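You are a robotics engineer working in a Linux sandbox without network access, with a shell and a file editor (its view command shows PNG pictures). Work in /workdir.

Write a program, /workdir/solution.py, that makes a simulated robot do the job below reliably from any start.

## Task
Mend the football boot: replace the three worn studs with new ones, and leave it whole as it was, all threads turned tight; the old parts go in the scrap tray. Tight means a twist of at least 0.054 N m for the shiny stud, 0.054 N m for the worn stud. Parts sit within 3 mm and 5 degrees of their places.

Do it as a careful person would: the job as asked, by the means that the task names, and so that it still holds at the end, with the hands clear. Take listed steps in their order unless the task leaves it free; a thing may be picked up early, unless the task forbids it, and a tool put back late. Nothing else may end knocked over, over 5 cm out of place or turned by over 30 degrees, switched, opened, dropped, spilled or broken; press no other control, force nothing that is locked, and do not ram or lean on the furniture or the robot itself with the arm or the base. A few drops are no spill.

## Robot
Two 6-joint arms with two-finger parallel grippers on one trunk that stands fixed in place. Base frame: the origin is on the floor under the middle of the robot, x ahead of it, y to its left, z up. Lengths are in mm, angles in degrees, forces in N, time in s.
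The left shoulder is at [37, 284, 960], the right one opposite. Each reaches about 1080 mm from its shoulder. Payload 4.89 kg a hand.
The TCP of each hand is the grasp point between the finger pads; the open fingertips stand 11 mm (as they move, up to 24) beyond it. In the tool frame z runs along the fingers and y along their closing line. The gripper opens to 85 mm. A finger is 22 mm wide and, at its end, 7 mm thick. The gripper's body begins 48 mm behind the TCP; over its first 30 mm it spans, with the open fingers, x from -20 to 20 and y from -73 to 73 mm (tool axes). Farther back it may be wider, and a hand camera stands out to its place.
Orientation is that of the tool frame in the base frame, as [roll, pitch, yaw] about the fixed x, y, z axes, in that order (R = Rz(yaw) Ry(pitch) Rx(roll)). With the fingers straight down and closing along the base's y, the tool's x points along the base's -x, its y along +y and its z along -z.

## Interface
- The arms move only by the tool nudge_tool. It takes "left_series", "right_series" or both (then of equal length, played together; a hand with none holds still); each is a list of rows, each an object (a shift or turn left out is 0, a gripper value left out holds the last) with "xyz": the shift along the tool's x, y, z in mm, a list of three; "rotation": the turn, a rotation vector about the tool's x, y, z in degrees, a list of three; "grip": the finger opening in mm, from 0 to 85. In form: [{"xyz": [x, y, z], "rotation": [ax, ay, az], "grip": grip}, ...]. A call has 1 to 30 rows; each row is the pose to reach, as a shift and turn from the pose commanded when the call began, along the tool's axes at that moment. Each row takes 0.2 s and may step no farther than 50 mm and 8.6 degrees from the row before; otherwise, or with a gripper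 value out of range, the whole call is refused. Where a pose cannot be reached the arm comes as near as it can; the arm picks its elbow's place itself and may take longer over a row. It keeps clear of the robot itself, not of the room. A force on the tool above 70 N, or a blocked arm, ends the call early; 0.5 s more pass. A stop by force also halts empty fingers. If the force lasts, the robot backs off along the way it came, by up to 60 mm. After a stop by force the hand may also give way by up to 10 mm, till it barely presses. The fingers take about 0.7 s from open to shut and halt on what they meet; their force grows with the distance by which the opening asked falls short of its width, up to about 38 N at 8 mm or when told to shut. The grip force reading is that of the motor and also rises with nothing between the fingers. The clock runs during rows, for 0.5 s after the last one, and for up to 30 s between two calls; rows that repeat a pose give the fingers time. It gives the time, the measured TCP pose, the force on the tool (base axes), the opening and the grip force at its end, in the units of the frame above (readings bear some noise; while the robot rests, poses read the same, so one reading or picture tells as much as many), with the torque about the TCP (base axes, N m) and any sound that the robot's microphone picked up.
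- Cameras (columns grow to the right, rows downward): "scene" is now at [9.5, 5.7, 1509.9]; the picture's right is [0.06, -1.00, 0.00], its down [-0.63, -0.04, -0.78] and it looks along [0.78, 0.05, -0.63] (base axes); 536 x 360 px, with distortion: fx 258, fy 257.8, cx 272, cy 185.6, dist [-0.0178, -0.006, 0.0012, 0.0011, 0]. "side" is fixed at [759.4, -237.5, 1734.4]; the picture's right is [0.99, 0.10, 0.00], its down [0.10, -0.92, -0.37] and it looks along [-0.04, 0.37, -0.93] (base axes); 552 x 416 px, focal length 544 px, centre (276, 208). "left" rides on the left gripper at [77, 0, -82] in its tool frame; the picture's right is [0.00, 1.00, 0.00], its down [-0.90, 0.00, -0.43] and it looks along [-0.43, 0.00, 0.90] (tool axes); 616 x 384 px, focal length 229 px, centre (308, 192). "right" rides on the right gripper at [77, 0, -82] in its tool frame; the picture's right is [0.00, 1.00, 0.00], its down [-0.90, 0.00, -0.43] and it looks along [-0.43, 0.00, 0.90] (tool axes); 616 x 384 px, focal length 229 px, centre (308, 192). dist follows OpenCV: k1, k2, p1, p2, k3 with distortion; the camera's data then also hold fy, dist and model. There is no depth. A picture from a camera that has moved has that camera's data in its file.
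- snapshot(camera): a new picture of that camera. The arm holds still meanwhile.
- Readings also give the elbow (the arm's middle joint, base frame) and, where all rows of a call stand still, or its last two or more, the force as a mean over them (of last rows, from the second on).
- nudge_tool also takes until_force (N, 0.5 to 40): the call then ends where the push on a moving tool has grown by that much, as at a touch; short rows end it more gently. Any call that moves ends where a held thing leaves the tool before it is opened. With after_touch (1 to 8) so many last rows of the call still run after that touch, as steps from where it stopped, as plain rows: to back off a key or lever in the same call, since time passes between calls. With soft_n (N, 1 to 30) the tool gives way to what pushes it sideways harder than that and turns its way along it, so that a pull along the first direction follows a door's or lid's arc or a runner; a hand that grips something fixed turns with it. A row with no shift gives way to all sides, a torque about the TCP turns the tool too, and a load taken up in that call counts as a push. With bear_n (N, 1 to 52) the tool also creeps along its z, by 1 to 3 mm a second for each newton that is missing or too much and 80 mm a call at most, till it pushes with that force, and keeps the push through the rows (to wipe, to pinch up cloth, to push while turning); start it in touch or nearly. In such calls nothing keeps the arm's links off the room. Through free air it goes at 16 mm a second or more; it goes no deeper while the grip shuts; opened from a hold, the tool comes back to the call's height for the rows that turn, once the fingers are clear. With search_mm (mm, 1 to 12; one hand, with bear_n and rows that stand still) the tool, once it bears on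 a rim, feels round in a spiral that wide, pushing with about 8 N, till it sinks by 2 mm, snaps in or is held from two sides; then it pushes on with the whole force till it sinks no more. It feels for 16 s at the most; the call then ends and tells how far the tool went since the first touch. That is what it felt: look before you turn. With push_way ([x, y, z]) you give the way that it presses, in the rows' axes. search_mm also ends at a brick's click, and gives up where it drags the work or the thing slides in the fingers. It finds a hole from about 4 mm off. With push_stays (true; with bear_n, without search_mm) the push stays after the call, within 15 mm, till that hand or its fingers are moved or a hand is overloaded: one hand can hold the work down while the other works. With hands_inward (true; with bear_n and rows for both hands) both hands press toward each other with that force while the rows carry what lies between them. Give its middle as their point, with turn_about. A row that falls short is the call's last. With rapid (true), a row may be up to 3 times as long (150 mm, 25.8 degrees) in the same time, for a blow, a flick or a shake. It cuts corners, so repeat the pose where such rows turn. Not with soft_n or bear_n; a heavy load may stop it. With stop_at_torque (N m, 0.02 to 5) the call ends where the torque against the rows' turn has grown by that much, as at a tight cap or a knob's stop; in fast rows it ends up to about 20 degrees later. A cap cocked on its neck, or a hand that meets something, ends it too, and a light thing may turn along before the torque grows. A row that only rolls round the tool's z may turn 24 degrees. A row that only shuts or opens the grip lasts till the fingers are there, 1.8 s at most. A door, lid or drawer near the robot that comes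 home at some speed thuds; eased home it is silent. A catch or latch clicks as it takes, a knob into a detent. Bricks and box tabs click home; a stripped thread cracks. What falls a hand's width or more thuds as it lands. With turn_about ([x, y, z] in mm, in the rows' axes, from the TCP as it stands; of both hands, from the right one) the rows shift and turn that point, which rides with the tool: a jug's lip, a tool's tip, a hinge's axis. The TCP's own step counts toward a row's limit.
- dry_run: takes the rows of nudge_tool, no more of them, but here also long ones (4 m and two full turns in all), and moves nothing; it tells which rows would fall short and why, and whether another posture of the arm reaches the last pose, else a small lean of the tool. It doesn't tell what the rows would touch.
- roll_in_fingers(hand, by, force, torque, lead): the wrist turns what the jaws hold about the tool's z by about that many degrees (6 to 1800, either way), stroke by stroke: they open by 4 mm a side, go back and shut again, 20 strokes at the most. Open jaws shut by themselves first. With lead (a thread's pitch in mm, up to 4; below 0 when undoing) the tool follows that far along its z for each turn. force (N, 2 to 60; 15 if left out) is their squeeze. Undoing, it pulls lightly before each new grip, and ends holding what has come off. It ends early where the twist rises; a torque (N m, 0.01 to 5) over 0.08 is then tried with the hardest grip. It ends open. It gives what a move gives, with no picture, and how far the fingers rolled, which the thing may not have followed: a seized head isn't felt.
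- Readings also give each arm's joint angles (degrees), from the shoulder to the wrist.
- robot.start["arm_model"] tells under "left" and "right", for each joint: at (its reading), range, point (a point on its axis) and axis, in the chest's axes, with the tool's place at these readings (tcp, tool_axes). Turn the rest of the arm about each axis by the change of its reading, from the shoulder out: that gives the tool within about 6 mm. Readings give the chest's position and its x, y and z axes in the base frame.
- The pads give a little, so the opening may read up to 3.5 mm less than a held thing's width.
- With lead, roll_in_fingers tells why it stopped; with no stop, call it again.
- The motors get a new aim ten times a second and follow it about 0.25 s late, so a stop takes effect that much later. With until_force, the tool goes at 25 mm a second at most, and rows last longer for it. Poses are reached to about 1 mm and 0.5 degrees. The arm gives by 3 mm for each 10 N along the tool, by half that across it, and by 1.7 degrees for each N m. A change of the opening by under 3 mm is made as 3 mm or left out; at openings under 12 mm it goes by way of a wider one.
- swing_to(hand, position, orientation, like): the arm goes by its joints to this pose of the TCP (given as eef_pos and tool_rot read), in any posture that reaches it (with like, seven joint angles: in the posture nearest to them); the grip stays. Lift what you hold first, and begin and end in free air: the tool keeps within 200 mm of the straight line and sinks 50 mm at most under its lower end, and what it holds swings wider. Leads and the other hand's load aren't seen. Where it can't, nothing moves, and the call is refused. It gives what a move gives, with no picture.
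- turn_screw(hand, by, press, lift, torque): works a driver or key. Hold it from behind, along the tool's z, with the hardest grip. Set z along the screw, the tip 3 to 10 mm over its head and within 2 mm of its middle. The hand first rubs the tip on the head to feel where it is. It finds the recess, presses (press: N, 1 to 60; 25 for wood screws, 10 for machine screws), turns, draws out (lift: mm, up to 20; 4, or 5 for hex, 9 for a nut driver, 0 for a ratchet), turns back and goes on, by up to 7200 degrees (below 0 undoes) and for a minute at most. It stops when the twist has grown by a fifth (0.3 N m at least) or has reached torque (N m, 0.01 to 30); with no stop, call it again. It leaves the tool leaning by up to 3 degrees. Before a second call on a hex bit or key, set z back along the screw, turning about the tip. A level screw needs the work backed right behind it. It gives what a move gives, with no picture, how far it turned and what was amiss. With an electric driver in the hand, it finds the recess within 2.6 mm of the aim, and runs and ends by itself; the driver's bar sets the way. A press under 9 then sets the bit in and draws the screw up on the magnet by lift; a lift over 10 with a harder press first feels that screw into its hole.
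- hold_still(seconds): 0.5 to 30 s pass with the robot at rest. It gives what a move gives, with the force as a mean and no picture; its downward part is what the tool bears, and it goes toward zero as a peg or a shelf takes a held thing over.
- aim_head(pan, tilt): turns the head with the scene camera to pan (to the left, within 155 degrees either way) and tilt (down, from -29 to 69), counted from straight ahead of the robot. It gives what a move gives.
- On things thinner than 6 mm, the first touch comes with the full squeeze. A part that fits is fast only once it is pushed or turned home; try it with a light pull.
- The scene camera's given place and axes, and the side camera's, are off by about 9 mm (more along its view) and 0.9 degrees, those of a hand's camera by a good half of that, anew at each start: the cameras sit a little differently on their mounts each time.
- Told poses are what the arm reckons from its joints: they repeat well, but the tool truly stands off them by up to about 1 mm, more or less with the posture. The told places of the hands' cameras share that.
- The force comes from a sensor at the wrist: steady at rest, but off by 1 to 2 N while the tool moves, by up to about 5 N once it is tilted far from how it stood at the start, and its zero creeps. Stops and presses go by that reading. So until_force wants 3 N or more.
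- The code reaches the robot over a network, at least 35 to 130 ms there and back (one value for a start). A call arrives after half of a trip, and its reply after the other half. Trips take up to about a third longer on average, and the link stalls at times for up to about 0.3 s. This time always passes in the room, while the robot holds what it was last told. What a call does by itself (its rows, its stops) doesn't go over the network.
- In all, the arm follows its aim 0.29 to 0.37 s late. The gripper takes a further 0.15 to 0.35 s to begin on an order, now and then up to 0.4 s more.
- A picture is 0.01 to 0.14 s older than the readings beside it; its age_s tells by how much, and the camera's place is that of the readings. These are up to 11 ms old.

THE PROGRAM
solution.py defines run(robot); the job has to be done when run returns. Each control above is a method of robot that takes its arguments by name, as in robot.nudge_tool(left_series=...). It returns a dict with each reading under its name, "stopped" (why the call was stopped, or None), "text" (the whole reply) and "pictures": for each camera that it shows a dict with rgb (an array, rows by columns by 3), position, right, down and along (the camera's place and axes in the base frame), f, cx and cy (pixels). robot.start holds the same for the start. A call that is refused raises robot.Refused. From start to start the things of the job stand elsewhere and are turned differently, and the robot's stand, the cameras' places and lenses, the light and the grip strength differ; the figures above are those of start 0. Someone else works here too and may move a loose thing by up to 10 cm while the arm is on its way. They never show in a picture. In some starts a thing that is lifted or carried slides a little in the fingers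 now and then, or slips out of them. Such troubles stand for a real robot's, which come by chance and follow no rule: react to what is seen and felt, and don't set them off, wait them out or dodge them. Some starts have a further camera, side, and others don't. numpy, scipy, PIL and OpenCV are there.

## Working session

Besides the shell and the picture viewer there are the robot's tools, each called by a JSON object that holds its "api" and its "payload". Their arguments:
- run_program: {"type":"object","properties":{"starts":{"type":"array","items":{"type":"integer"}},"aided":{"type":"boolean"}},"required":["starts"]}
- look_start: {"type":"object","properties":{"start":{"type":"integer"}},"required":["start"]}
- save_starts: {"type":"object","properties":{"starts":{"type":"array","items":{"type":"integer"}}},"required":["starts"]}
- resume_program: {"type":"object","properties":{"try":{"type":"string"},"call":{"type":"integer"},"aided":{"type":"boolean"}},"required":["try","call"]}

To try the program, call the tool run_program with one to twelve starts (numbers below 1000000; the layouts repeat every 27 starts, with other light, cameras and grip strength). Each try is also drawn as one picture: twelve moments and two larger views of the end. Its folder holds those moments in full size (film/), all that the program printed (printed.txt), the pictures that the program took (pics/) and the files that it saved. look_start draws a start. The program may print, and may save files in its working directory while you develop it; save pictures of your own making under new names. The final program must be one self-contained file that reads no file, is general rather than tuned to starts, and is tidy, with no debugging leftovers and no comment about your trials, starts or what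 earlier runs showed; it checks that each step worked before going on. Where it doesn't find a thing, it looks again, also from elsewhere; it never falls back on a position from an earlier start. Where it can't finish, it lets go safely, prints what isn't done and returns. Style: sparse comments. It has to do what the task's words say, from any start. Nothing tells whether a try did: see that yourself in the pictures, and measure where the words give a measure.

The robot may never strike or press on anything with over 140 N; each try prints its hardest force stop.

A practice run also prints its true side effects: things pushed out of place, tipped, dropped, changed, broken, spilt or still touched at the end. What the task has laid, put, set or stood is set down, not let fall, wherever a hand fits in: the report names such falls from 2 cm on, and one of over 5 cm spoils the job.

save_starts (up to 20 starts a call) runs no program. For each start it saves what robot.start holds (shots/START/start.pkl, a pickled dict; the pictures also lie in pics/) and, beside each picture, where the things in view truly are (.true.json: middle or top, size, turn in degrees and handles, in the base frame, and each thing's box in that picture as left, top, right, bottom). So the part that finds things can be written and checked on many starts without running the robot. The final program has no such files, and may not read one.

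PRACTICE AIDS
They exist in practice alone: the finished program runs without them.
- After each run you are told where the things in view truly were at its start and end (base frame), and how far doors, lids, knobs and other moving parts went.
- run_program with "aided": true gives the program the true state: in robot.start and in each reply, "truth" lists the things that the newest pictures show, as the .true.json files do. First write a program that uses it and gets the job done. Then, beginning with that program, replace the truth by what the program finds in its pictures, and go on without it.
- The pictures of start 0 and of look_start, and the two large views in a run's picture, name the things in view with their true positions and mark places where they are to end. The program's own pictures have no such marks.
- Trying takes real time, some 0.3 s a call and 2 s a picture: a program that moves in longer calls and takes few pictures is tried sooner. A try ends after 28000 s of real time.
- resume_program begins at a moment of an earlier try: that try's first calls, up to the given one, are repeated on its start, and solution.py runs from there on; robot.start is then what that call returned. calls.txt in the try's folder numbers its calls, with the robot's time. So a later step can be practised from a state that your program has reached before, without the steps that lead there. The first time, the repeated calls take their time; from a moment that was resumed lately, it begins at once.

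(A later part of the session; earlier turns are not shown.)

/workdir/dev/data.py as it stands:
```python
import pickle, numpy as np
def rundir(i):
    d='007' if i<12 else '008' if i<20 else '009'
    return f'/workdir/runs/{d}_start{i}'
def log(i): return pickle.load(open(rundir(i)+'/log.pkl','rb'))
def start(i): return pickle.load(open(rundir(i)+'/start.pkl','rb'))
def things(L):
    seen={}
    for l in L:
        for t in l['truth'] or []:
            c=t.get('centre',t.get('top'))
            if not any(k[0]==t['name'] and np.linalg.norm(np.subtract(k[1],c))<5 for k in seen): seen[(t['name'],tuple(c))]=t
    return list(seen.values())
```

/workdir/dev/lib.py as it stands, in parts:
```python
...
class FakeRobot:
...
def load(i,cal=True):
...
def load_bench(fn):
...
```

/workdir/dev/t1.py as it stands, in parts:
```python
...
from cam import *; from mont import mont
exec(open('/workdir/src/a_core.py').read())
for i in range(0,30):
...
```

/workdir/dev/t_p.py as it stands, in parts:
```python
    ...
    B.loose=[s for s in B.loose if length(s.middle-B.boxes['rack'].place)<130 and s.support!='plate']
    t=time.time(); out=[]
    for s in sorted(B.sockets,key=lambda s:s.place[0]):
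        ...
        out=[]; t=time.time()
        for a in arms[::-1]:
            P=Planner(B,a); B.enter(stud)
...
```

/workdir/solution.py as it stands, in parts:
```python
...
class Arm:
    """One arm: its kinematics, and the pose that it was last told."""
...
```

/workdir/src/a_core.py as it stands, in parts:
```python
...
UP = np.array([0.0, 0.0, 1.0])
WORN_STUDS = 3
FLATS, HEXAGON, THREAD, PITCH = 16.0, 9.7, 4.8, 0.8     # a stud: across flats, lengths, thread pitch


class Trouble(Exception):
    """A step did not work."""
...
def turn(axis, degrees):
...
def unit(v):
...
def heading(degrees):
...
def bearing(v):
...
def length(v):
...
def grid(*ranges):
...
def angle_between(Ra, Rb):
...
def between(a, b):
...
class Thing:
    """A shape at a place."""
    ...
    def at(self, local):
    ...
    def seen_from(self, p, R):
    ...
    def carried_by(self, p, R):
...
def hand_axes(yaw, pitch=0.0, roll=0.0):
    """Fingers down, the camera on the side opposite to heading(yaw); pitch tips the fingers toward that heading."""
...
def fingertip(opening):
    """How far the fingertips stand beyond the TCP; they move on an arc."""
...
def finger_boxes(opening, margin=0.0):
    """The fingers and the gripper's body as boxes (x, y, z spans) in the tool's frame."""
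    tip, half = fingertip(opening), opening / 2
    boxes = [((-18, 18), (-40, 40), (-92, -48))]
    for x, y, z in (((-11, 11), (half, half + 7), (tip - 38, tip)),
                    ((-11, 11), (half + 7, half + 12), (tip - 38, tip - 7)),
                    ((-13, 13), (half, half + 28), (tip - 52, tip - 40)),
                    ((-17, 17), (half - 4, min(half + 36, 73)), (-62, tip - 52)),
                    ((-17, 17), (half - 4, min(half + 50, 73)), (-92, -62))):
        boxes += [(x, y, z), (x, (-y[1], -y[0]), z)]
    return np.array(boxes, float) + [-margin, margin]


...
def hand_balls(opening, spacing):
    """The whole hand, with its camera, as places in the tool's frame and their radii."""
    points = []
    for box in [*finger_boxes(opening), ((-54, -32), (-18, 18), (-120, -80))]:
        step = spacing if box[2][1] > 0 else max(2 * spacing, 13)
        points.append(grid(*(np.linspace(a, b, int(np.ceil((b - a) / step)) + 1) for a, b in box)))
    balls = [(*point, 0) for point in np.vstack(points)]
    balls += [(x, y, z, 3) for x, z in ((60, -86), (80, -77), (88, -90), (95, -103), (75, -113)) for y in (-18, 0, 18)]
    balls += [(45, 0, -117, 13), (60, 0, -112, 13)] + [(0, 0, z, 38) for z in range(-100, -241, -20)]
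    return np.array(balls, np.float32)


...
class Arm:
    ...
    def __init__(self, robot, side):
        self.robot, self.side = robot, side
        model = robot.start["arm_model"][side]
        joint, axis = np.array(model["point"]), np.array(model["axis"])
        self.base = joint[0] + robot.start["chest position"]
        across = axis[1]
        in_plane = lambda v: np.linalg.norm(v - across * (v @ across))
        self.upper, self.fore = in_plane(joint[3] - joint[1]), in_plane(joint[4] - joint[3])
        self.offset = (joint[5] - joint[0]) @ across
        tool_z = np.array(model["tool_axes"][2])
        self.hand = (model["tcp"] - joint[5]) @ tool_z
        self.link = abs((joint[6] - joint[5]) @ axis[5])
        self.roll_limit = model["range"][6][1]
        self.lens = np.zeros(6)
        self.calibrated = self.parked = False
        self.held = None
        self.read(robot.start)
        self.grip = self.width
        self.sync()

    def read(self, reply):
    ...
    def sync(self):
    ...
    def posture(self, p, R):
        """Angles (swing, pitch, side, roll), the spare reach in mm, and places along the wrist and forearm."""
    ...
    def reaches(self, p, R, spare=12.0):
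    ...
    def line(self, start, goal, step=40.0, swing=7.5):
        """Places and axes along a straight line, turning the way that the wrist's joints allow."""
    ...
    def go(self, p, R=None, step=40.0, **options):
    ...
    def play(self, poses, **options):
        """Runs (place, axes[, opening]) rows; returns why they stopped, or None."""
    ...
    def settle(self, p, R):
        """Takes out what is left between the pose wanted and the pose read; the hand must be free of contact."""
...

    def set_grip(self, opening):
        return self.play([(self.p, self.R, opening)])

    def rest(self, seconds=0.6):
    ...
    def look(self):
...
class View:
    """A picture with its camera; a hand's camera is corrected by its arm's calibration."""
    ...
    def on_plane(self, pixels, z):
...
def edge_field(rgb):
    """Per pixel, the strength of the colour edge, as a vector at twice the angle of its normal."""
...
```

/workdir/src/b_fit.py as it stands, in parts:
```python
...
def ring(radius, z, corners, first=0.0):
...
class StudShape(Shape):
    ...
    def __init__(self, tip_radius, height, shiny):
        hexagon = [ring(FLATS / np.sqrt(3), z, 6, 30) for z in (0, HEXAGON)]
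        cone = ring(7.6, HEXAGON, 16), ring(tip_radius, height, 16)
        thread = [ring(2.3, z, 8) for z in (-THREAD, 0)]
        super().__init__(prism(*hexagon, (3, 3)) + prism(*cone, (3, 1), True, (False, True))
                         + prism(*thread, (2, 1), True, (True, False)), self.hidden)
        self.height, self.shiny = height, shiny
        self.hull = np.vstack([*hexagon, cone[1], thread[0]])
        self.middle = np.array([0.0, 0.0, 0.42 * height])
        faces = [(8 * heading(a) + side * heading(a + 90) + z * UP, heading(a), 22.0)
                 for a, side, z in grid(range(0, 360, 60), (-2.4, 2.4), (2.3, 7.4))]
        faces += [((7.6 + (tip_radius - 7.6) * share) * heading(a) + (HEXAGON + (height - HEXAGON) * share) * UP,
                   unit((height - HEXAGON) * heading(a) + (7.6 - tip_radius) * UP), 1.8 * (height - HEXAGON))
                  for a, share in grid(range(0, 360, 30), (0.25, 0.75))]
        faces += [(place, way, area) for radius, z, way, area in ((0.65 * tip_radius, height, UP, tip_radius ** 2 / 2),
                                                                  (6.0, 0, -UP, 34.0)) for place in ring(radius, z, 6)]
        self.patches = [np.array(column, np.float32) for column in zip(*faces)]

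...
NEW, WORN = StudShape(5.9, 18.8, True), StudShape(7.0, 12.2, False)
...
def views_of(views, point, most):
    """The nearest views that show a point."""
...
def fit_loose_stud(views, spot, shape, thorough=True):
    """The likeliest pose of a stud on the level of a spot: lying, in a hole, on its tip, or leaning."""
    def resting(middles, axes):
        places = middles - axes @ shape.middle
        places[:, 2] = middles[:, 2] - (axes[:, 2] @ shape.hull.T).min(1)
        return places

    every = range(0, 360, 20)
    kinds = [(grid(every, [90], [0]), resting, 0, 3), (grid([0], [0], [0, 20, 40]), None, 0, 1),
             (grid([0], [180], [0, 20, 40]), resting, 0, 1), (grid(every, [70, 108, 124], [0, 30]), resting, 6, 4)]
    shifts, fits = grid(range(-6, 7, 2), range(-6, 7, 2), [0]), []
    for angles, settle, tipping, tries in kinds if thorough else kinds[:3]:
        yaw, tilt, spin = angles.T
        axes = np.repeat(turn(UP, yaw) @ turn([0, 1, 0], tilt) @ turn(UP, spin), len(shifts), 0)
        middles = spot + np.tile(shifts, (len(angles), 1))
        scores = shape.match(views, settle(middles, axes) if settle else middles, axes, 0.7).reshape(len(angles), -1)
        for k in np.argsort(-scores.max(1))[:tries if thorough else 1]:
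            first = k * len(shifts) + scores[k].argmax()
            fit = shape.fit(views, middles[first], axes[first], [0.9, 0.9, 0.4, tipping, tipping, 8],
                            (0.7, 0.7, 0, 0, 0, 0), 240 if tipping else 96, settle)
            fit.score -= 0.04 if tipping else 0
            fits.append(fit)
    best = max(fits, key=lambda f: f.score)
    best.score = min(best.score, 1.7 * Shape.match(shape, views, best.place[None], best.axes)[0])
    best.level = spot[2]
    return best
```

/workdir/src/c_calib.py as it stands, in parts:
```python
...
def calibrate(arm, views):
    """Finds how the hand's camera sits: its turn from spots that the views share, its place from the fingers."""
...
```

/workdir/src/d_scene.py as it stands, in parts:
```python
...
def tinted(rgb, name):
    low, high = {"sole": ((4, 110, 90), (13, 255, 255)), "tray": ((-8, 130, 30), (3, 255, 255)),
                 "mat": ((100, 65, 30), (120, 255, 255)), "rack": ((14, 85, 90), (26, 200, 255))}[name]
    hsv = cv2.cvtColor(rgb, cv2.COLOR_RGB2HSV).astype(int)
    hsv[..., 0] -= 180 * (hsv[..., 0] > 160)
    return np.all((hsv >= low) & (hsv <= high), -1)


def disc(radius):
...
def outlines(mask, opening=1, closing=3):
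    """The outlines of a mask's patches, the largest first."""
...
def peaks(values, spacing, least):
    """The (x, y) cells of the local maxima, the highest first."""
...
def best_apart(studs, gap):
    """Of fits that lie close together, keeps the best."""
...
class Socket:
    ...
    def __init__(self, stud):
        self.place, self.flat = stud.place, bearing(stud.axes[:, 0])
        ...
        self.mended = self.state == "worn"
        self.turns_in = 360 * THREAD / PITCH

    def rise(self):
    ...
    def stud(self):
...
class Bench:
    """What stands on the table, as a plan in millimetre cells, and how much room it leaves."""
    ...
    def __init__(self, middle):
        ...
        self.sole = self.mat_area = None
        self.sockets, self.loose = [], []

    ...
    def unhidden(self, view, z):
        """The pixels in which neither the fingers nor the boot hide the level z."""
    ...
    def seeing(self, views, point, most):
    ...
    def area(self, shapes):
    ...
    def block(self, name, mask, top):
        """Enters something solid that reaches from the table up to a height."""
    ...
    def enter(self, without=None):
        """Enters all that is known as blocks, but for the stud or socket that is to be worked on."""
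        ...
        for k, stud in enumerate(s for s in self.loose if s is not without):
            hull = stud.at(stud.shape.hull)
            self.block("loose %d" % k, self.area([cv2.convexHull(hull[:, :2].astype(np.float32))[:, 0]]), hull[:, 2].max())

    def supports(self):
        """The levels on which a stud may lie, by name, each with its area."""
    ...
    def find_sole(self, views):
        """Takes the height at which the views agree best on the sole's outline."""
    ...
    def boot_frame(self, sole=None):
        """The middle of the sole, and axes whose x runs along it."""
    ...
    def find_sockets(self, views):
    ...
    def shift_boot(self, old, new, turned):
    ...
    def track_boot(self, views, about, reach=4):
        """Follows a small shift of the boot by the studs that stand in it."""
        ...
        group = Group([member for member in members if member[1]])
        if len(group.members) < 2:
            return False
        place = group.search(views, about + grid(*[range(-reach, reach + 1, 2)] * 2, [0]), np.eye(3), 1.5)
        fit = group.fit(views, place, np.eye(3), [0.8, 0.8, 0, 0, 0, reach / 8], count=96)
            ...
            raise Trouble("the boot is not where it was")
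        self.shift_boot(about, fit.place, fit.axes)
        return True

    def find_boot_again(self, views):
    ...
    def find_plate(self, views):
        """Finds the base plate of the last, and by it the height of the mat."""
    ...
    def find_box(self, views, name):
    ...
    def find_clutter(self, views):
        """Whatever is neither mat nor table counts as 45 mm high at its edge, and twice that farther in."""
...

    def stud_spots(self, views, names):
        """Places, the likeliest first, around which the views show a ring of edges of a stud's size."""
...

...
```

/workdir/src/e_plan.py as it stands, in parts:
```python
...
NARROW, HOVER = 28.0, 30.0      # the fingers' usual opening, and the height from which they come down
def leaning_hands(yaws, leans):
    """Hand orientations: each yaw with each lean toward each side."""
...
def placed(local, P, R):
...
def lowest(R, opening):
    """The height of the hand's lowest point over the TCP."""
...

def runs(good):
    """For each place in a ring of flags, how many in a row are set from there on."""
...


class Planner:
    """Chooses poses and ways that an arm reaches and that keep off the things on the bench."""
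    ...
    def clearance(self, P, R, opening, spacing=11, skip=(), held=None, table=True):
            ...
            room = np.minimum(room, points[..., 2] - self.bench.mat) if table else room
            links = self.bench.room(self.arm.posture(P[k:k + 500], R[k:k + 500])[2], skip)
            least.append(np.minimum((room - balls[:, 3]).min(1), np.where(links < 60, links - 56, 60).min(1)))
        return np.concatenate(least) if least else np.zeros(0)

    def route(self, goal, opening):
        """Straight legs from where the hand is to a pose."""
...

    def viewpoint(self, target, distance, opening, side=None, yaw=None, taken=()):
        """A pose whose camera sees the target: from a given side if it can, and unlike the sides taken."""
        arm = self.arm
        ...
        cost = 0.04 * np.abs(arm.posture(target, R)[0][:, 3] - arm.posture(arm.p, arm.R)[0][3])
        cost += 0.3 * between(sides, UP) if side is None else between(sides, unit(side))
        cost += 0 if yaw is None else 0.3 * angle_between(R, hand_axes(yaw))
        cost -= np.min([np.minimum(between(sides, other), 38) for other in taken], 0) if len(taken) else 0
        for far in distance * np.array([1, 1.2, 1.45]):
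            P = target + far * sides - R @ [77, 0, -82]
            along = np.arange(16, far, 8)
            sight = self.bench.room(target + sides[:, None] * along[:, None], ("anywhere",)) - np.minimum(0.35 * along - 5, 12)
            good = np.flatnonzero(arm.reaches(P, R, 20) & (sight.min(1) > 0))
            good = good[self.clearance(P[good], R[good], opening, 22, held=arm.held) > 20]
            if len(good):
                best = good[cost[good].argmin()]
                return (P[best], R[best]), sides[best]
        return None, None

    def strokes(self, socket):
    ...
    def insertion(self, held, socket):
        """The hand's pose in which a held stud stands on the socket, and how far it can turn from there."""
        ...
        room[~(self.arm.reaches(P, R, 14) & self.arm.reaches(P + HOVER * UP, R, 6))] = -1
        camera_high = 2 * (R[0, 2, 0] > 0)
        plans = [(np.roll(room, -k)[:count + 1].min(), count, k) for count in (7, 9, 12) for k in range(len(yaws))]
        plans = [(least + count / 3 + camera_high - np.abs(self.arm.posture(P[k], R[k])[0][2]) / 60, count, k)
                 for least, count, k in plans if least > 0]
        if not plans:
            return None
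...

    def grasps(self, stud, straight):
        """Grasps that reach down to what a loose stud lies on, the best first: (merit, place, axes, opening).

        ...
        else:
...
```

```bash
cd /workdir; python - <<'E'
import re
p='src/a_core.py'; s=open(p).read()
s=s.replace("""    for x, y, z in (((-11, 11), (half, half + 7), (tip - 38, tip)),
                    ((-11, 11), (half + 7, half + 12), (tip - 38, tip - 7)),""","""    for x, y, z in (((-11, 11), (half, half + 6.5), (tip - 38, tip)),
                    ((-7, 7), (half + 6.5, half + 11.5), (tip - 38, tip - 7)),""")
s=s.replace("""        step = spacing if box[2][1] > 0 else max(2 * spacing, 13)
        points.append(grid(*(np.linspace(a, b, int(np.ceil((b - a) / step)) + 1) for a, b in box)))
""","""        steps = (spacing, 2 * spacing, 1.5 * spacing) if box[2][1] > 0 else (max(2 * spacing, 20),) * 3
        points.append(grid(*(np.linspace(a, b, int(np.ceil((b - a) / step)) + 1) for (a, b), step in zip(box, steps))))
""")
open(p,'w').write(s)

p='src/d_scene.py'; s=open(p).read()
s=s.replace("""            hull = stud.at(stud.shape.hull)
            self.block("loose %d" % k, self.area([cv2.convexHull(hull[:, :2].astype(np.float32))[:, 0]]), hull[:, 2].max())
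""","""            parts = [stud.at(part).astype(np.float32) for part in stud.shape.parts]
            self.block("loose %d" % k, self.area([cv2.convexHull(part[:, :2].copy())[:, 0] for part in parts]), np.vstack(parts)[:, 2].max())
""")
open(p,'w').write(s)
p='src/b_fit.py'; s=open(p).read()
s=s.replace("""        self.hull = np.vstack([*hexagon, cone[1], thread[0]])
""","""        self.parts = np.vstack([*hexagon, cone[1]]), np.vstack(thread)
        self.hull = np.vstack([self.parts[0], thread[0]])
""")
open(p,'w').write(s)

p='src/e_plan.py'; s=open(p).read()
s=s.replace("""            links = self.bench.room(self.arm.posture(P[k:k + 500], R[k:k + 500])[2], skip)
            least.append(np.minimum((room - balls[:, 3]).min(1), np.where(links < 60, links - 56, 60).min(1)))
""","""            links = self.arm.posture(P[k:k + 500], R[k:k + 500])[2]
            links = np.minimum(self.bench.room(links, skip), links[..., 2] - self.bench.mat)
            least.append(np.minimum((room - balls[:, 3]).min(1), np.where(links < 60, 2 * (links - 54), 60).min(1)))
""")
a=s.index("    def grasps(self"); 
s=s[:a]+'''    def rate_grasps(self, stud, R, shift, opening, straight, most):
        """Merits, places and soundness of grasps that reach down to what a stud lies on; shift is along tool x and y."""
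        local = (stud.at(stud.shape.hull) - stud.middle) @ R
        ends = local[..., 1].min(1), local[..., 1].max(1)
        touching = [np.exp(-np.abs(local[..., 1] - end[:, None]) / 0.4) for end in ends]
        contacts = np.array([np.einsum("nk,nkd->nd", w, local) / w.sum(1, keepdims=True) for w in touching])
        offset = np.c_[contacts[..., 0].mean(0) + shift[:, 0], np.mean(ends, 0) + shift[:, 1], np.zeros(len(R))]
        P = stud.middle + np.einsum("nij,nj->ni", R, offset)
        depth = (stud.level + 0.8 - P[:, 2] - lowest(R, opening)) / R[:, 2, 2]
        P += depth[:, None] * R[:, :, 2]
        gap = (opening - ends[1] + ends[0]) / 2 - np.abs(shift[:, 1])
        cover = np.minimum(depth + fingertip(FLATS) - contacts[..., 2], 11 - np.abs(contacts[..., 0] - offset[:, 0])).min(0)
        merit = np.minimum(cover, 5) + 0.8 * np.minimum(gap, 4.2) - 0.15 * gap - 0.2 * np.abs(shift[:, 1])
        lack = np.maximum(1.8 - cover, 0) + np.maximum(1.8 - gap, 0)
        if straight:
            merit -= between(R[:, :, 2], -stud.axes[:, 2]) / 12
            edge = (placed(grid(np.linspace(-11, 11, 9), [0], [fingertip(FLATS)]), P, R) - stud.place) @ stud.axes
            lack += np.maximum(np.where(length(edge[..., :2]) < 8, 2.6, 6.2) * -1 - edge[..., 2], 0).max(1)
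        else:
            merit -= between(unit(contacts[1] - contacts[0]), [0, 1, 0]) / 12 + between(R[:, :, 2], -UP) / 25
        back, lifted = P - HOVER * R[:, :, 2], P + HOVER * UP
        lack += 50 * ~(self.arm.reaches(P, R) & self.arm.reaches(back, R, 5) & self.arm.reaches(lifted, R, 5))
        keep = np.argsort(-(merit - 4 * lack))[:most]
        keep = keep[lack[keep] < 3]
        skip = (stud.support,) if stud.support != "tray" else ()
        room = np.min([self.clearance(at[keep], R[keep], wide, spacing, skip, table=False) for at, wide, spacing in
                       ((P, opening, 4), (P, FLATS + 4, 6), (back, opening, 11), (lifted, FLATS + 4, 11))], 0)
        lack = lack[keep] + np.maximum(1.2 - room, 0)
        return keep, merit[keep] + 1.3 * np.minimum(room, 4.5) - 4 * lack, P[keep], lack == 0

    def grasps(self, stud, straight):
        """Grasps of a loose stud, the best first: (merit, place, axes, opening).

        Straight ones close square on the hexagon and leave the thread free to go into a socket."""
        dice, found = np.random.default_rng(stud.tries), []
        axis = stud.axes[:, 2]
        if straight:
            square = bearing(stud.axes[:, 1]) + np.arange(0, 360, 60) if abs(axis[2]) > 0.95 else bearing(axis) + np.array([0, 180])
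            yaw, pitch, shift = grid(square, range(-60, 61, 4), np.arange(-8, 8.1, 1.0)).T
            first = hand_axes(yaw, pitch), np.c_[shift, 0 * shift]
        else:
            lean = dice.normal(size=(6000, 3)) * [16, 16, 0]
            first = turn(lean, 1) @ hand_axes(dice.uniform(0, 360, len(lean))), dice.normal(size=(len(lean), 2)) * [4, 1]
        for opening in (25, 28) if straight else (25, 29, 33):
            R, shift = first
            for spread in (0,) if straight else (1, 0.6, 0.3, 0):
                keep, merit, P, sound = self.rate_grasps(stud, R, shift, opening, straight, 900 if R is first[0] else 400)
                found += [(merit[k], P[k], R[keep[k]], opening) for k in np.flatnonzero(sound)]
                best = np.repeat(keep[np.argsort(-merit)[:25]], 16)
                if not (spread and len(best)):
                    break
                R = turn(dice.normal(size=(len(best), 3)) * [3, 3, 7] * spread, 1) @ R[best]
                shift = shift[best] + dice.normal(size=(len(best), 2)) * [1.5, 0.7] * spread
        return sorted(found, key=lambda grasp: -grasp[0])

    def free_places(self):
        """Spots on the mat, each with the way that a stud's tip should point there for a straight grasp; the best first."""
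        bench = self.bench
        cells = np.argwhere(cv2.erode(bench.mat_area, disc(28))[::14, ::14])[:, ::-1] * 14
        spots = np.c_[cells + bench.corner, np.full(len(cells), bench.mat)]
        room = bench.room(spots + 5 * UP)
        spots, room, ways = spots[room > 26], room[room > 26], np.arange(0, 360, 20)
        R = np.tile(hand_axes(ways + 180, 44), (len(spots), 1, 1))
        P = np.repeat(spots, len(ways), 0) + 8 * UP - 23 * R[:, :, 2]
        good = self.arm.reaches(P, R, 25) & (self.clearance(P, R, NARROW, 22, table=False) > 4)
        good = good.reshape(len(spots), len(ways))
        merit = good * (sum(np.roll(good, k, 1) * (4 - abs(k)) for k in range(-3, 4)) + np.minimum(room, 50)[:, None] / 5)
        return [(merit[k].max(), spots[k], heading(ways[merit[k].argmax()])) for k in np.argsort(-merit.max(1)) if merit[k].any()]

    def setting_down(self, spots, ways=None):
        """The pose in which the held stud touches down at one of the spots, if so asked with its tip pointing a way."""
        arm, held, opening = self.arm, self.arm.held, round(self.arm.width + 9)
        R = leaning_hands(range(0, 360, 15), (0, 10, 20, 32, 45))
        under = (R[:, 2] @ held.at(held.shape.hull).T).min(1)
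        fall = np.maximum(under - lowest(R, opening), 0)
        best = None
        for k, spot in enumerate(spots):
            P = spot - (R @ held.at(held.shape.middle)) * [1, 1, 0] + (fall - under)[:, None] * UP
            cost = 1.5 * fall + between(R[:, :, 2], -UP) / 10 + np.abs(arm.posture(P, R)[0][:, 3]) / 60 + k / 4
            cost += between(R @ held.axes[:, 2], ways[k]) / 3 if ways else 0
            good = np.flatnonzero((fall < 10) & arm.reaches(P, R) & arm.reaches(P + (HOVER + 10) * UP, R, 5))
            good = good[np.argsort(cost[good])[:300]]
            room = np.min([self.clearance(P[good] + rise * UP, R[good], opening, 7, held=held, table=False) for rise in (0, HOVER + 10)], 0)
            for j, gap in zip(good[room > 3], room[room > 3]):
                if best is None or cost[j] - min(gap, 12) < best[0]:
                    best = (cost[j] - min(gap, 12), (P[j], R[j]))
        return best and best[1]
'''
open(p,'w').write(s)
E
cd dev; sed -i 's/    t=time.time(); out=\[\]$/    t=time.time(); out=[]; B.mat-=1\n    for s in B.loose: s.level=min(s.level,s.at(NEW.hull)[:,2].min()) if s.support=="table" else s.level/' t_p.py; sed -i 's/for a in arms\[::-1\]:/for a in arms[1:]:/' t_p.py
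(python t_p.py 0 1 2 3 4 5 6 7 8 9 10 11 12 13 > /tmp/a.txt 2>&1 &  python t_p.py 14 15 16 17 18 19 20 21 22 23 24 25 26 > /tmp/b.txt 2>&1; wait); cat /tmp/a.txt /tmp/b.txt
```

```text
0 l:336/0 r:340/0 | l:340/0 r:148/14 | l:104/20 r:124/20 | 0.3s
    [818 -57 751] t107 r ex 6.1 l18 o33                                               1.6s
    [ 825 -146  750] t 89 r ex 5.6 l0 o33                                                1.5s
    [ 859 -143  751] t 93 r ex 4.8 l2 o29                                                1.6s
1 l:336/0 r:336/0 | l:340/0 r:104/26 | l:140/8 r:80/26 | 0.3s
    [884  43 750] t 89 r ex 9.6 l17 o33                                               1.4s
    [902 -16 751] t 95 r ex 13.2 l7 o33                                               1.4s
    [733  36 750] t 89 r ex 12.2 l14 o33                                              1.6s
2 l:336/0 r:340/0 | l:340/0 r:148/14 | l:124/26 r:124/20 | 0.4s
    [886 -56 751] t117 r ex 7.4 l18 o33                                               1.5s
    [ 863 -105  768] t  0 r ex 11.3 l0 o33 st 11.3 th0 cam+0 9.5/60 - -                  1.6s
    [ 773 -105  769] t  0 r ex 12.1 l0 o33 st 12.1 th0 cam+0 9.5/60 - -                  1.8s
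3 l:340/0 r:340/0 | l:336/0 r:336/0 | l:92/26 r:140/14 | 0.3s
    [ 897 -191  750] t 89 r ex 13.2 l1 o29 st 5.3 th97 cam-1 - - -                       1.5s
    [ 774 -195  750] t 89 r ex 13.0 l0 o33                                               1.5s
    [ 875 -120  750] t 89 r ex 9.3 l18 o33                                               1.4s
4 l:340/0 r:340/0 | l:136/14 r:336/0 | l:- r:168/8 | 0.4s
    [ 902 -176  749] t 89 r ex 10.2 l14 o33                                              1.5s
    [ 784 -248  750] t 89 r ex 13.0 l0 o33                                               1.6s
    [ 900 -218  750] t 89 r ex 10.6 l1 o29                                               1.5s
5 l:340/0 r:340/0 | l:136/14 r:336/0 | l:- r:168/8 | 0.3s
    [ 780 -244  749] t 89 r ex 13.4 l0 o33                                               1.4s
    [ 853 -246  749] t 95 r ex 13.0 l0 o33                                               1.5s
    [ 794 -165  749] t 89 r ex 8.2 l13 o29                                               1.4s
6 l:336/0 r:340/0 | l:340/0 r:148/14 | l:104/20 r:124/20 | 0.3s
    [ 904 -141  749] t 94 r ex 13.3 l1 o29 st 5.6 th94 cam-1 - - -                       1.5s
    [898 -72 749] t100 r ex 12.3 l12 o33                                              1.6s
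    [ 818 -106  768] t  0 r ex 11.3 l0 o33 st 11.3 th0 cam+0 9.5/60 - -                  1.6s
7 l:340/0 r:340/0 | l:132/14 r:336/0 | l:- r:164/8 | 0.3s
    [ 791 -240  750] t 89 r ex 11.9 l0 o33 st 2.9 th86 cam+1 - - -                       1.7s
    [ 880 -233  749] t 89 r ex 13.0 l3 o29 st 6.3 th86 cam-1 7.4/35 - -                  1.6s
    [ 741 -232  750] t 89 r ex 13.4 l0 o33                                               1.4s
8 l:336/0 r:340/0 | l:340/0 r:148/14 | l:124/26 r:124/20 | 0.4s
    [732 -83 749] t 89 r ex 13.1 l8 o33                                               1.4s
    [ 863 -105  769] t  0 r ex 11.4 l0 o29 st 11.4 th0 cam+0 9.5/60 - -                  1.5s
    [879 -70 753] t102 r ex 10.9 l20 o33                                              1.4s
9 l:336/0 r:340/0 | l:340/0 r:148/14 | l:108/20 r:124/20 | 0.3s
    [ 773 -143  748] t 96 r ex 12.1 l0 o29                                               1.5s
    [ 730 -118  749] t 89 r ex 13.0 l0 o33                                               1.5s
    [827 -66 749] t 89 r ex 10.7 l18 o33                                              1.5s
10 l:336/0 r:340/0 | l:340/0 r:148/14 | l:104/20 r:124/20 | 0.3s
    [ 760 -137  750] t 89 r ex 13.4 l1 o33                                               1.5s
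    [ 814 -149  749] t 89 r ex 13.5 l0 o33 st -0.1 th117 cam+1 - - -                     1.8s
    [ 883 -127  752] t120 r ex 12.2 l5 o29 st 1.6 th120 cam+1 - - -                      1.8s
11 l:336/0 r:336/0 | l:340/0 r:104/26 | l:156/14 r:80/26 | 0.4s
    [827  35 749] t 95 r ex 9.8 l16 o33                                               1.5s
    [853 -41 750] t 85 r ex 10.3 l0 o33                                               1.4s
    [901  -2 749] t 89 r ex 13.0 l7 o33                                               1.2s
12 l:340/0 r:340/0 | l:336/0 r:336/0 | l:96/26 r:140/14 | 0.3s
    [ 834 -206  748] t 89 r ex 13.4 l0 o33                                               1.5s
    [ 783 -177  750] t 89 r ex 12.6 l1 o33                                               1.6s
    [ 868 -186  749] t 89 r ex 9.2 l1 o33                                                1.5s
13 l:336/0 r:340/0 | l:340/0 r:124/20 | l:120/14 r:112/26 | 0.3s
    [837 -15 749] t 89 r ex 7.9 l18 o25                                               1.3s
    [748 -20 752] t 69 r ex 11.3 l10 o29                                              1.4s
    [738 -73 751] t113 r ex 12.4 l8 o33                                               1.5s
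14 l:336/0 r:340/0 | l:340/0 r:120/20 | l:120/14 r:108/26 | 0.4s
    [789 -17 749] t 89 r ex 10.7 l16 o33                                              1.6s
    [761 -88 750] t 89 r ex 13.1 l7 o33                                               1.8s
    [840 -19 752] t113 r ex 8.3 l17 o33                                               1.5s
15 l:336/0 r:340/0 | l:340/0 r:148/14 | l:124/26 r:124/20 | 0.3s
    [ 780 -134  751] t 95 r ex 11.6 l16 o33                                              1.7s
    [ 820 -146  751] t 89 r ex 13.4 l1 o33                                               1.6s
    [ 894 -142  751] t 89 r ex 13.0 l0 o33                                               1.4s
16 l:80/26 r:340/0 | l:- r:336/0 | l:- r:340/0 | 0.4s
    [ 766 -424  749] t 93 r ex 10.5 l18 o33                                              1.6s
    [ 744 -519  749] t 96 r ex 13.4 l2 o33 st -0.6 th112 cam+1 - - -                     1.7s
    [ 785 -480  750] t107 r ex 12.6 l12 o33                                              1.6s
17 l:340/0 r:340/0 | l:336/0 r:336/0 | l:92/26 r:140/14 | 0.3s
    [ 731 -127  750] t 89 r ex 12.9 l9 o33                                               1.5s
    [ 799 -195  750] t 89 r ex 11.5 l0 o29                                               1.5s
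    [ 863 -120  753] t128 r ex 9.3 l17 o29 st -2.5 th148 cam-1 - - -                     1.8s
18 l:336/0 r:336/0 | l:340/0 r:104/26 | l:156/14 r:80/26 | 0.3s
    [786 -42 749] t 89 r ex 13.4 l1 o33                                               1.3s
    [751  34 749] t 89 r ex 11.1 l11 o29 st 1.9 th106 cam-1 - - -                     1.5s
    [904  -1 749] t 89 r ex 12.2 l7 o29 st 4.8 th97 cam-1 - - -                       1.4s
19 l:336/0 r:336/0 | l:340/0 r:104/26 | l:136/8 r:80/26 | 0.3s
    [750  32 750] t 89 r ex 12.9 l11 o33                                              1.5s
    [807  32 749] t 89 r ex 12.0 l16 o33                                              1.4s
    [853  34 750] t 89 r ex 6.8 l15 o33                                               1.3s
20 l:336/0 r:340/0 | l:336/0 r:148/14 | l:124/26 r:124/20 | 0.3s
    [763 -54 752] t179 r ex 9.3 l21 o29                                               1.7s
    [ 808 -158  748] t 89 r ex 13.5 l0 o33                                               1.4s
    [ 852 -144  749] t 89 r ex 12.5 l3 o33                                               1.5s
21 l:336/0 r:336/0 | l:340/0 r:104/26 | l:140/8 r:80/26 | 0.3s
    [806 -42 750] t 94 r ex 9.4 l0 o33                                                1.4s
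    [902 -28 750] t 89 r ex 12.8 l4 o33                                               1.4s
    [770  32 751] t 81 r ex 6.6 l13 o33                                               1.5s
22 l:336/0 r:340/0 | l:340/0 r:148/14 | l:124/26 r:124/20 | 0.3s
    [733 -91 749] t 89 r ex 13.1 l5 o33                                               1.4s
    [ 779 -168  748] t 89 r ex 10.2 l4 o33                                               1.6s
    [908 -84 750] t105 r ex 12.4 l20 o33                                              1.3s
23 l:336/0 r:340/0 | l:336/0 r:148/14 | l:104/20 r:124/20 | 0.3s
    [ 716 -128  750] t 89 r ex 13.4 l0 o33 st 6.3 th86 cam-1 6.6/35 - -                  1.6s
    [ 903 -118  749] t 89 r ex 12.3 l1 o25                                               1.3s
    [ 819 -105  768] t  0 r ex 11.3 l0 o33 st 11.2 th0 cam+0 9.5/60 - -                  1.4s
24 l:336/0 r:340/0 | l:340/0 r:148/14 | l:104/20 r:124/20 | 0.3s
    [ 880 -136  749] t 89 r ex 13.3 l0 o29                                               1.4s
    [ 755 -104  768] t  0 r ex 12.1 l0 o33 st 12.0 th0 cam+0 9.5/60 - -                  1.6s
    [ 828 -146  749] t 89 r ex 13.4 l0 o29                                               1.5s
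25 l:336/0 r:336/0 | l:340/0 r:104/26 | l:140/8 r:80/26 | 0.3s
    [741  28 750] t 89 r ex 12.8 l12 o33                                              1.4s
    [820 -49 750] t 89 r ex 8.5 l3 o33                                                1.6s
    [850 -64 748] t 89 r ex 8.7 l4 o33                                                1.5s
26 l:336/0 r:340/0 | l:340/0 r:120/20 | l:136/20 r:112/26 | 0.4s
    [762 -41 768] t  0 r ex 11.5 l0 o29 st 11.5 th0 cam+0 9.5/60 - -                  1.6s
    [732 -77 750] t 97 r ex 13.4 l1 o33                                               1.6s
    [889 -32 750] t 89 r ex 11.0 l15 o33                                              1.5s
```

```bash
cd /workdir/dev; cat > t_v.py <<'E'
from lib import *
for i in map(int,sys.argv[1:]):
    B=load_bench('benches/%d.pkl'%i); st=data.start(i); a=Arm(FakeRobot(st),'right'); B.mat-=1
    B.loose=[s for s in B.loose if length(s.middle-B.boxes['rack'].place)<130 and s.support!='plate']
    for s in B.sockets:
        if s.state=='worn': s.state='empty'
    B.enter(); P=Planner(B,a); t=time.time(); fp=P.free_places(); c,ax=B.boot_frame()
    print(i,len(fp),'%.1fs'%(time.time()-t),[(round(m,1),((s-c)@ax)[:2].round(),round(bearing(w))) for m,s,w in fp[:4]])
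    spot=fp[0][1]
    for way in range(0,360,20):
        axes=turn(UP,way)@turn([0,1,0],90)
        stud=Thing(NEW,spot+8*UP-axes@NEW.middle,axes); stud.middle=spot+8*UP; stud.level=B.mat; stud.support='table'; stud.tries=0
        B.enter(); g=P.grasps(stud,True); o='   %3d '%way
        for cam in (-1,1):
            gg=[x for x in g if np.sign(stud.seen_from(*x[1:3]).axes[0,2])==cam]
            oo=''
            if gg:
                held=stud.seen_from(*gg[0][1:3]); oo=' st %.1f th%d cam%+d'%(gg[0][0],between(gg[0][2][:,2],-stud.axes[:,2]),cam)
                for s in sorted(B.sockets,key=lambda s:s.place[0]):
                    if s.state=='empty':
                        B.enter(s); r=P.insertion(held,s); oo+=' %.1f/%d'%(r[0],r[2]) if r else ' -'
            o+=oo.ljust(50)
        print(o)
E
python t_v.py 1 4 16
```

```text
1 64 0.1s [(np.float64(25.8), array([-169.,  -90.]), 180), (np.float64(25.0), array([-170., -104.]), 160), (np.float64(25.0), array([-161.,  134.]), 180), (np.float64(25.0), array([-146.,  161.]), -160)]
     0  st 6.7 th81 cam-1 7.9/60 - -                      st 6.7 th81 cam+1 - - -                          
    20  st 6.7 th81 cam-1 7.9/60 - -                                                                       
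    40  st 6.3 th86 cam-1 6.8/35 - -                      st 5.0 th101 cam+1 - - -                         
    60  st 6.7 th81 cam-1 7.9/60 - -                      st 5.0 th101 cam+1 - - -                         
    80  st 6.7 th81 cam-1 7.9/60 - -                      st 5.3 th97 cam+1 - - -                          
   100  st 6.7 th81 cam-1 7.9/60 - -                      st 6.7 th81 cam+1 - - -                          
   120  st 8.8 th29 cam-1 6.5/60 6.6/60 6.5/60            st 6.7 th81 cam+1 - - -                          
   140  st 8.8 th29 cam-1 6.5/60 6.6/60 6.5/60            st 6.7 th81 cam+1 - - -                          
   160  st 8.8 th30 cam-1 6.5/60 6.6/60 6.5/60            st 6.7 th81 cam+1 - - -                          
   180  st 8.8 th29 cam-1 6.5/60 6.6/60 6.5/60            st 6.7 th81 cam+1 - - -                          
   200                                                    st 6.7 th81 cam+1 - - -                          
   220  st 6.5 th77 cam-1 8.1/60 - -                      st 6.7 th81 cam+1 - - -                          
   240  st 6.7 th81 cam-1 7.9/60 - -                      st 6.7 th81 cam+1 - - -                          
   260  st 6.7 th81 cam-1 7.9/60 - -                      st 6.7 th81 cam+1 - - -                          
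   280  st 6.7 th81 cam-1 7.9/60 - -                      st 6.7 th81 cam+1 - - -                          
   300  st 6.7 th81 cam-1 7.9/60 - -                      st 6.7 th81 cam+1 - - -                          
   320  st 6.7 th81 cam-1 7.9/60 - -                      st 6.7 th81 cam+1 - - -                          
   340  st 6.7 th81 cam-1 7.9/60 - -                      st 6.7 th81 cam+1 - - -                          
4 49 0.1s [(np.float64(26.0), array([-163.,  118.]), 180), (np.float64(26.0), array([-148.,  159.]), -160), (np.float64(26.0), array([-162.,  160.]), -160), (np.float64(26.0), array([-135.,  145.]), 180)]
     0  st 6.7 th81 cam-1 7.4/35 - -                      st 6.7 th81 cam+1 - - -                          
    20  st 6.7 th81 cam-1 7.4/35 - -                                                                       
    40  st 6.7 th81 cam-1 7.4/35 - -                      st 6.7 th81 cam+1 - - -                          
    60  st 6.7 th81 cam-1 7.4/35 - -                      st 6.7 th81 cam+1 - - -                          
    80  st 6.7 th81 cam-1 7.4/35 - -                      st 6.7 th81 cam+1 - - -                          
   100  st 6.7 th81 cam-1 7.4/35 - -                      st 6.7 th81 cam+1 - - -                          
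   120  st 8.8 th29 cam-1 6.6/60 6.7/60 6.7/60            st 6.7 th81 cam+1 - - -                          
   140  st 8.8 th29 cam-1 6.6/60 6.7/60 6.7/60            st 6.7 th81 cam+1 - - -                          
   160  st 8.8 th30 cam-1 6.6/60 6.7/60 6.7/60            st 6.7 th81 cam+1 - - -                          
   180  st 8.8 th29 cam-1 6.6/60 6.7/60 6.7/60            st 6.7 th81 cam+1 - - -                          
   200                                                    st 6.7 th81 cam+1 - - -                          
   220  st 8.8 th29 cam-1 6.6/60 6.7/60 6.7/60            st 6.7 th81 cam+1 - - -                          
   240  st 8.8 th30 cam-1 6.6/60 6.7/60 6.7/60            st 6.7 th81 cam+1 - - -                          
   260  st 6.7 th81 cam-1 7.4/35 - -                      st 6.7 th81 cam+1 - - -                          
   280  st 6.7 th81 cam-1 7.4/35 - -                      st 5.7 th93 cam+1 - - -                          
   300  st 6.7 th81 cam-1 7.4/35 - -                      st 5.7 th93 cam+1 - - -                          
   320  st 6.7 th81 cam-1 7.4/35 - -                      st 5.7 th93 cam+1 - - -                          
   340  st 6.7 th81 cam-1 7.4/35 - -                      st 6.7 th81 cam+1 - - -                          
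16 89 0.1s [(np.float64(26.0), array([-164.,  158.]), 160), (np.float64(26.0), array([-165.,  138.]), 140), (np.float64(26.0), array([-154.,  148.]), 140), (np.float64(25.0), array([-155.,  128.]), 120)]
     0  st 6.7 th81 cam-1 - - -                           st 6.7 th81 cam+1 - - -                          
    20  st 6.7 th81 cam-1 - - -                                                                            
    40  st 6.7 th81 cam-1 - - -                           st 6.7 th81 cam+1 - - -                          
    60  st 6.7 th81 cam-1 - - -                           st 6.7 th81 cam+1 - - -                          
    80  st 6.7 th81 cam-1 - - -                           st 6.7 th81 cam+1 - - -                          
   100  st 8.8 th29 cam-1 6.7/60 6.7/60 6.7/60            st 6.7 th81 cam+1 - - -                          
   120  st 8.8 th29 cam-1 6.7/60 6.7/60 6.7/60            st 6.7 th81 cam+1 - - -                          
   140  st 8.8 th29 cam-1 6.7/60 6.7/60 6.7/60            st 6.7 th81 cam+1 - - -                          
   160  st 8.8 th30 cam-1 6.7/60 6.7/60 6.7/60            st 6.7 th81 cam+1 - - -                          
   180  st 6.7 th81 cam-1 - - -                           st 6.7 th81 cam+1 - - -                          
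   200  st 4.9 th73 cam-1 9.1/60 - -                      st 6.7 th81 cam+1 - - -                          
   220  st 6.7 th81 cam-1 - - -                           st 6.7 th81 cam+1 - - -                          
   240  st 6.7 th81 cam-1 - - -                           st 6.7 th81 cam+1 - - -                          
   260  st 6.7 th81 cam-1 - - -                           st 6.7 th81 cam+1 - - -                          
   280  st 6.7 th81 cam-1 - - -                           st 6.7 th81 cam+1 - - -                          
   300  st 6.7 th81 cam-1 - - -                           st 6.7 th81 cam+1 - - -                          
   320  st 6.7 th81 cam-1 - - -                           st 6.7 th81 cam+1 - - -                          
   340  st 6.7 th81 cam-1 - - -                           st 6.7 th81 cam+1 - - -                          
```

```bash
cd /workdir; python - <<'E'
p='src/e_plan.py'; s=open(p).read()
s=s.replace('''def runs(good):''','''def way_in(R):
    """The way nearest to straight down that runs along the pads."""
    return unit(R[..., 2, 1:2] * R[..., 1] - UP)


def runs(good):''')
s=s.replace('''    def viewpoint(self, target, distance, opening, side=None, yaw=None, taken=()):
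        """A pose whose camera sees the target: from a given side if it can, and unlike the sides taken."""''','''    def viewpoint(self, target, distance, taken, floor):
        """A pose, above a floor, whose camera sees the target from a side unlike those taken."""''')
s=s.replace('''        cost += 0.3 * between(sides, UP) if side is None else between(sides, unit(side))
        cost += 0 if yaw is None else 0.3 * angle_between(R, hand_axes(yaw))
        cost -= np.min([np.minimum(between(sides, other), 38) for other in taken], 0) if len(taken) else 0
        for far in distance * np.array([1, 1.2, 1.45]):''','''        cost += 0.3 * between(sides, UP) - np.min([np.minimum(between(sides, other), 38) for other in taken] or [0], 0)
        found = []
        for far in distance * np.array([1, 1.2, 1.45]):''')
s=s.replace('''            sight = self.bench.room(target + sides[:, None] * along[:, None], ("anywhere",)) - np.minimum(0.35 * along - 5, 12)
            good = np.flatnonzero(arm.reaches(P, R, 20) & (sight.min(1) > 0))
            good = good[self.clearance(P[good], R[good], opening, 22, held=arm.held) > 20]
            if len(good):
                best = good[cost[good].argmin()]
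                return (P[best], R[best]), sides[best]
        return None, None
''','''            sight = self.bench.room(target + sides[:, None] * along[:, None]) - np.minimum(0.35 * along - 5, 12)
            good = np.flatnonzero(arm.reaches(P, R, 20) & (sight.min(1) > 0) & (P[:, 2] + lowest(R, round(arm.width)) > floor))
            good = good[self.clearance(P[good], R[good], arm.width, 22, held=arm.held) > 20]
            found += [(cost[k] + 40 * far / distance, (P[k], R[k]), sides[k]) for k in good]
        return min(found, key=lambda choice: choice[0], default=(0, None, None))[1:]
''')
s=s.replace('''        camera_high = 2 * (R[0, 2, 0] > 0)
        plans = [(np.roll(room, -k)[:count + 1].min(), count, k) for count in (7, 9, 12) for k in range(len(yaws))]
        plans = [(least + count / 3 + camera_high - np.abs(self.arm.posture(P[k], R[k])[0][2]) / 60, count, k)
                 for least, count, k in plans if least > 0]
''','''        sideways = np.abs(self.arm.posture(P, R)[0][:, 2])
        plans = [(np.roll(room, -k)[:count + 1].min(), count, k) for count in (9, 12, 16) for k in range(len(yaws))]
        plans = [(least + count / 4 - sideways[k] / 60, count, k) for least, count, k in plans if least > 0]
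''')
s=s.replace('''        lack = np.maximum(1.8 - cover, 0) + np.maximum(1.8 - gap, 0)
        if straight:
            merit -= between(R[:, :, 2], -stud.axes[:, 2]) / 12
            edge = (placed(grid(np.linspace(-11, 11, 9), [0], [fingertip(FLATS)]), P, R) - stud.place) @ stud.axes
            lack += np.maximum(np.where(length(edge[..., :2]) < 8, 2.6, 6.2) * -1 - edge[..., 2], 0).max(1)
''','''        lack = np.maximum((0.3 if straight else 1.8) - cover, 0) + np.maximum(1.8 - gap, 0)
        if straight:
            slant = between(R[:, :, 2], -stud.axes[:, 2])
            edge = (placed(grid(np.linspace(-11, 11, 12), [0], [fingertip(FLATS)]), P, R) - stud.place) @ stud.axes
            jutting = -edge[..., 2] - np.where(length(edge[..., :2]) < 7.5, 2.4, 5.5)
            merit -= slant / 12 + 0.7 * np.maximum(jutting.max(1) + 1.5, 0)
            lack += np.maximum(jutting, 0).max(1) + np.maximum(slant - 58, 0)
''')
s=s.replace("back, lifted = P - HOVER * R[:, :, 2], P + HOVER * UP","back, lifted = P - HOVER * way_in(R), P + HOVER * UP")
s=s.replace("((P, opening, 4), (P, FLATS + 4, 6), (back, opening, 11), (lifted, FLATS + 4, 11))","((P, opening, 4), (P, FLATS + 4, 6), (back, opening, 11))")
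s=s.replace("yaw, pitch, shift = grid(square, range(-60, 61, 4), np.arange(-8, 8.1, 1.0)).T","yaw, pitch, shift = grid(square, range(-64, 65, 4), np.arange(-8, 8.1, 0.5 if len(square) == 2 else 2)).T")
s=s.replace("for opening in (25, 28) if straight else (25, 29, 33):","for opening in (25, 29) if straight else (25, 29, 33):")
a=s.index("    def free_places"); b=s.index("    def setting_down")
s=s[:a]+'''    def free_places(self):
        """Spots on the mat, the best first, and for each the way that a stud's tip should point for a straight grasp."""
        bench = self.bench
        inside = cv2.distanceTransform(bench.mat_area, cv2.DIST_L2, 5)[::12, ::12]
        spots = np.c_[np.argwhere(inside > 28)[:, ::-1] * 12 + bench.corner, np.full(np.sum(inside > 28), bench.mat)]
        room = bench.room(spots + 5 * UP)
        safety = np.minimum(room, 45) / 5 + np.minimum(inside[inside > 28], 60) / 5 - length(spots - self.arm.p) / 60
        spots, safety, ways = spots[room > 24], safety[room > 24], np.arange(0, 360, 15)
        good = 0
        for pitch in (-60, -48):
            R = np.tile(hand_axes(ways, pitch), (len(spots), 1, 1))
            P = np.repeat(spots, len(ways), 0) + 10 * UP - 24 * R[:, :, 2]
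            free = self.arm.reaches(P, R, 20) & (self.clearance(P, R, NARROW, 22, table=False) > 5)
            good = good + free.reshape(len(spots), len(ways)) / 2
        merit = (good > 0) * (sum(np.roll(good, k, 1) * (4 - abs(k)) for k in range(-3, 4)) + safety[:, None] + 10)
        best = [k for k in np.argsort(-merit.max(1)) if merit[k].any()][:10]
        return spots[best], heading(ways[merit[best].argmax(1)])

'''+s[b:]
s=s.replace("cost += between(R @ held.axes[:, 2], ways[k]) / 3 if ways else 0","cost += 0 if ways is None else between(R @ held.axes[:, 2], ways[k]) / 3")
open(p,'w').write(s)

p='src/b_fit.py'; s=open(p).read()
s=s.replace('''             (grid([0], [180], [0, 20, 40]), resting, 0, 1), (grid(every, [70, 108, 124], [0, 30]), resting, 6, 4)]''','''             (grid([0], [0, 180], [0, 20, 40]), resting, 0, 2), (grid(every, [40], [0]), resting, 3, 1),
             (grid(every, [70, 108, 124], [0, 30]), resting, 6, 4)]''')
s=s.replace("kinds if thorough else kinds[:3]","kinds if thorough else kinds[:4]")
s=s.replace("lying, in a hole, on its tip, or leaning.","lying, in a hole, on an end, or leaning.")
s+='''

def fit_held_stud(view, held, twists):
    """The pose of a stud between the pads, in the tool's frame; the pads may have twisted it as they shut."""
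    (tcp, tool), shape = view.tool, held.shape
    guess, across = held.carried_by(tcp, tool), tool[:, 1]

    def spans(places, axes):
        along = ((places - tcp) @ across)[:, None] + (across @ axes) @ shape.hull.T
        return along.min(1), along.max(1)

    def centred(places, axes):
        return places - np.mean(spans(places, axes), 0)[:, None] * across

    fits, middle = [], guess.at(shape.middle)
    shifts = grid(range(-6, 7, 2), [0], range(-6, 7, 2)) @ tool.T
    sight = unit(middle - view.place)
    shifts = shifts[np.abs(shifts @ sight) < 1.5]
    for twist, tip, spin in grid(twists, (-12, 0, 12), (0, 30)):
        axes = turn(tool[:, 2], twist) @ turn(across, tip) @ guess.axes @ turn(UP, spin)
        place = shape.search([view], centred(middle - axes @ shape.middle + shifts, np.tile(axes, (len(shifts), 1, 1))), axes, 1.5)
        fit = shape.fit([view], place, axes, [0.8, 0, 0.8, 3, 4, 4], count=128, settle=centred, frame=tool)
        misfit = np.ptp(spans(fit.place[None], fit.axes[None])) - view.opening
        fits.append((fit.score - 0.03 * abs(misfit) - abs(tip) / 600, fit))
    best = max(fits, key=lambda pair: pair[0])[1]
    best.place = best.place - 0.5 * sight * ((best.at(shape.middle) - middle) @ sight)
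    return best.seen_from(tcp, tool)
'''
open(p,'w').write(s)

p='src/d_scene.py'; s=open(p).read()
s=s.replace("self.turns_in = 360 * THREAD / PITCH","self.turns_in = HOME")
a=s.index("    def stud_spots"); 
s=s[:a]+'''    def stud_spots(self, views, place, radius):
        """Places, the likeliest first, around which the views show a ring of edges of a stud's size."""
        y, x = np.mgrid[-15:16, -15:16]
        far, around = np.hypot(x, y), np.arctan2(y, x)
        arcs = [np.exp(-((far - 8.3) / 2.0) ** 2 / 2 + 6 * np.cos(around - k * np.pi / 4)) for k in range(8)]
        spots, near = [], self.area([place + ring(radius, 0, 24)]) > 0
        for name, (z, area) in self.supports().items():
            if not (area & near).any() or (name == "boot") != (place[2] > self.boss - 50):
                continue
            total = count = 0.0
            for view in views:
                seen = cv2.erode(self.plan(view, self.unhidden(view, z), z + 9), disc(3)) == 255
                total, count = total + edge_field(self.plan(view, view.rgb, z + 9)) * seen[..., None], count + seen
            edges = (total / (count[..., None] + 0.7)).astype(np.float32)
            sectors = np.sort([sum(cv2.filter2D(edges[..., k], -1, arc * wave(2 * around) / arc.sum())
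                                   for k, wave in enumerate((np.cos, np.sin))) for arc in arcs], 0)
            value = sectors[1:5].mean(0) * (area & near)
            spots += [(value[y, x], np.r_[self.corner + (x, y), z], name) for x, y in peaks(value, 9, 0.04)]
        return [spot[1:] for spot in sorted(spots, key=lambda spot: -spot[0])]

    def loose_stud(self, views, spot, support, shapes):
        near = self.seeing(views, spot + 8 * UP, 5)
        if len(near) < 2 or max(fit_loose_stud(near, spot, shape, False).score for shape in shapes) < 0.33:
            return None
        stud = max((fit_loose_stud(near, spot, shape) for shape in shapes), key=lambda f: f.score)
        return self.lying(stud, support, spot[2]) if stud.score > 0.42 else None

    def lying(self, stud, support, level):
        stud.support, stud.level, stud.middle = support, level, stud.at(stud.shape.middle)
        stud.tries = sum(length(stud.middle - place) < 20 for place in self.tried)
        return stud

    def find_loose(self, views, place, radius, shapes):
        """Renews what is known of the loose studs around a place."""
        found = []
        for spot, support in self.stud_spots(views, place, radius)[:int(radius / 10) + 2]:
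            if all(length(spot + 8 * UP - stud.middle) > 13 or stud.score < 0.6 for stud in found):
                found += filter(None, [self.loose_stud(views, spot, support, shapes)])
        kept = [stud for stud in self.loose if length(stud.middle - place) > radius - 10]
        found = best_apart(found, 13)
        self.loose = found + [stud for stud in kept if all(length(stud.middle - other.middle) > 13 for other in found)]
        print("   loose", *("%s %s %s t%.0f %.2f;" % ("new" if s.shape is NEW else "worn", s.support, s.middle.round(1), between(s.axes[:, 2], UP), s.score) for s in found))  #D
        return found
'''
s=s.replace("self.sockets, self.loose = [], []","self.sockets, self.loose, self.tried = [], [], []")
s=s.replace('''        if len(group.members) < 2:
            return False
''','''        if len(group.members) < 2:
            raise Trouble("too little of the boot is in view")
''').replace('''        self.shift_boot(about, fit.place, fit.axes)
        return True
''','''        self.shift_boot(about, fit.place, fit.axes)
''')
open(p,'w').write(s)
p='src/b_fit.py'; s=open(p).read()
s=s.replace("    best.level = spot[2]\n","")
open(p,'w').write(s)
p='src/a_core.py'; s=open(p).read()
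s=s.replace("thread pitch\n","thread pitch\nHOME = 360 * THREAD / PITCH                             # degrees from the thread's start to its end\n")
s=s.replace('''    def set_grip(self, opening):''','''    def touch(self, path, R):
        """Follows a path till something is felt; tells whether it was."""
        return self.play([(p, R) for p in path], until_force=4) is not None

    def set_grip(self, opening):''')
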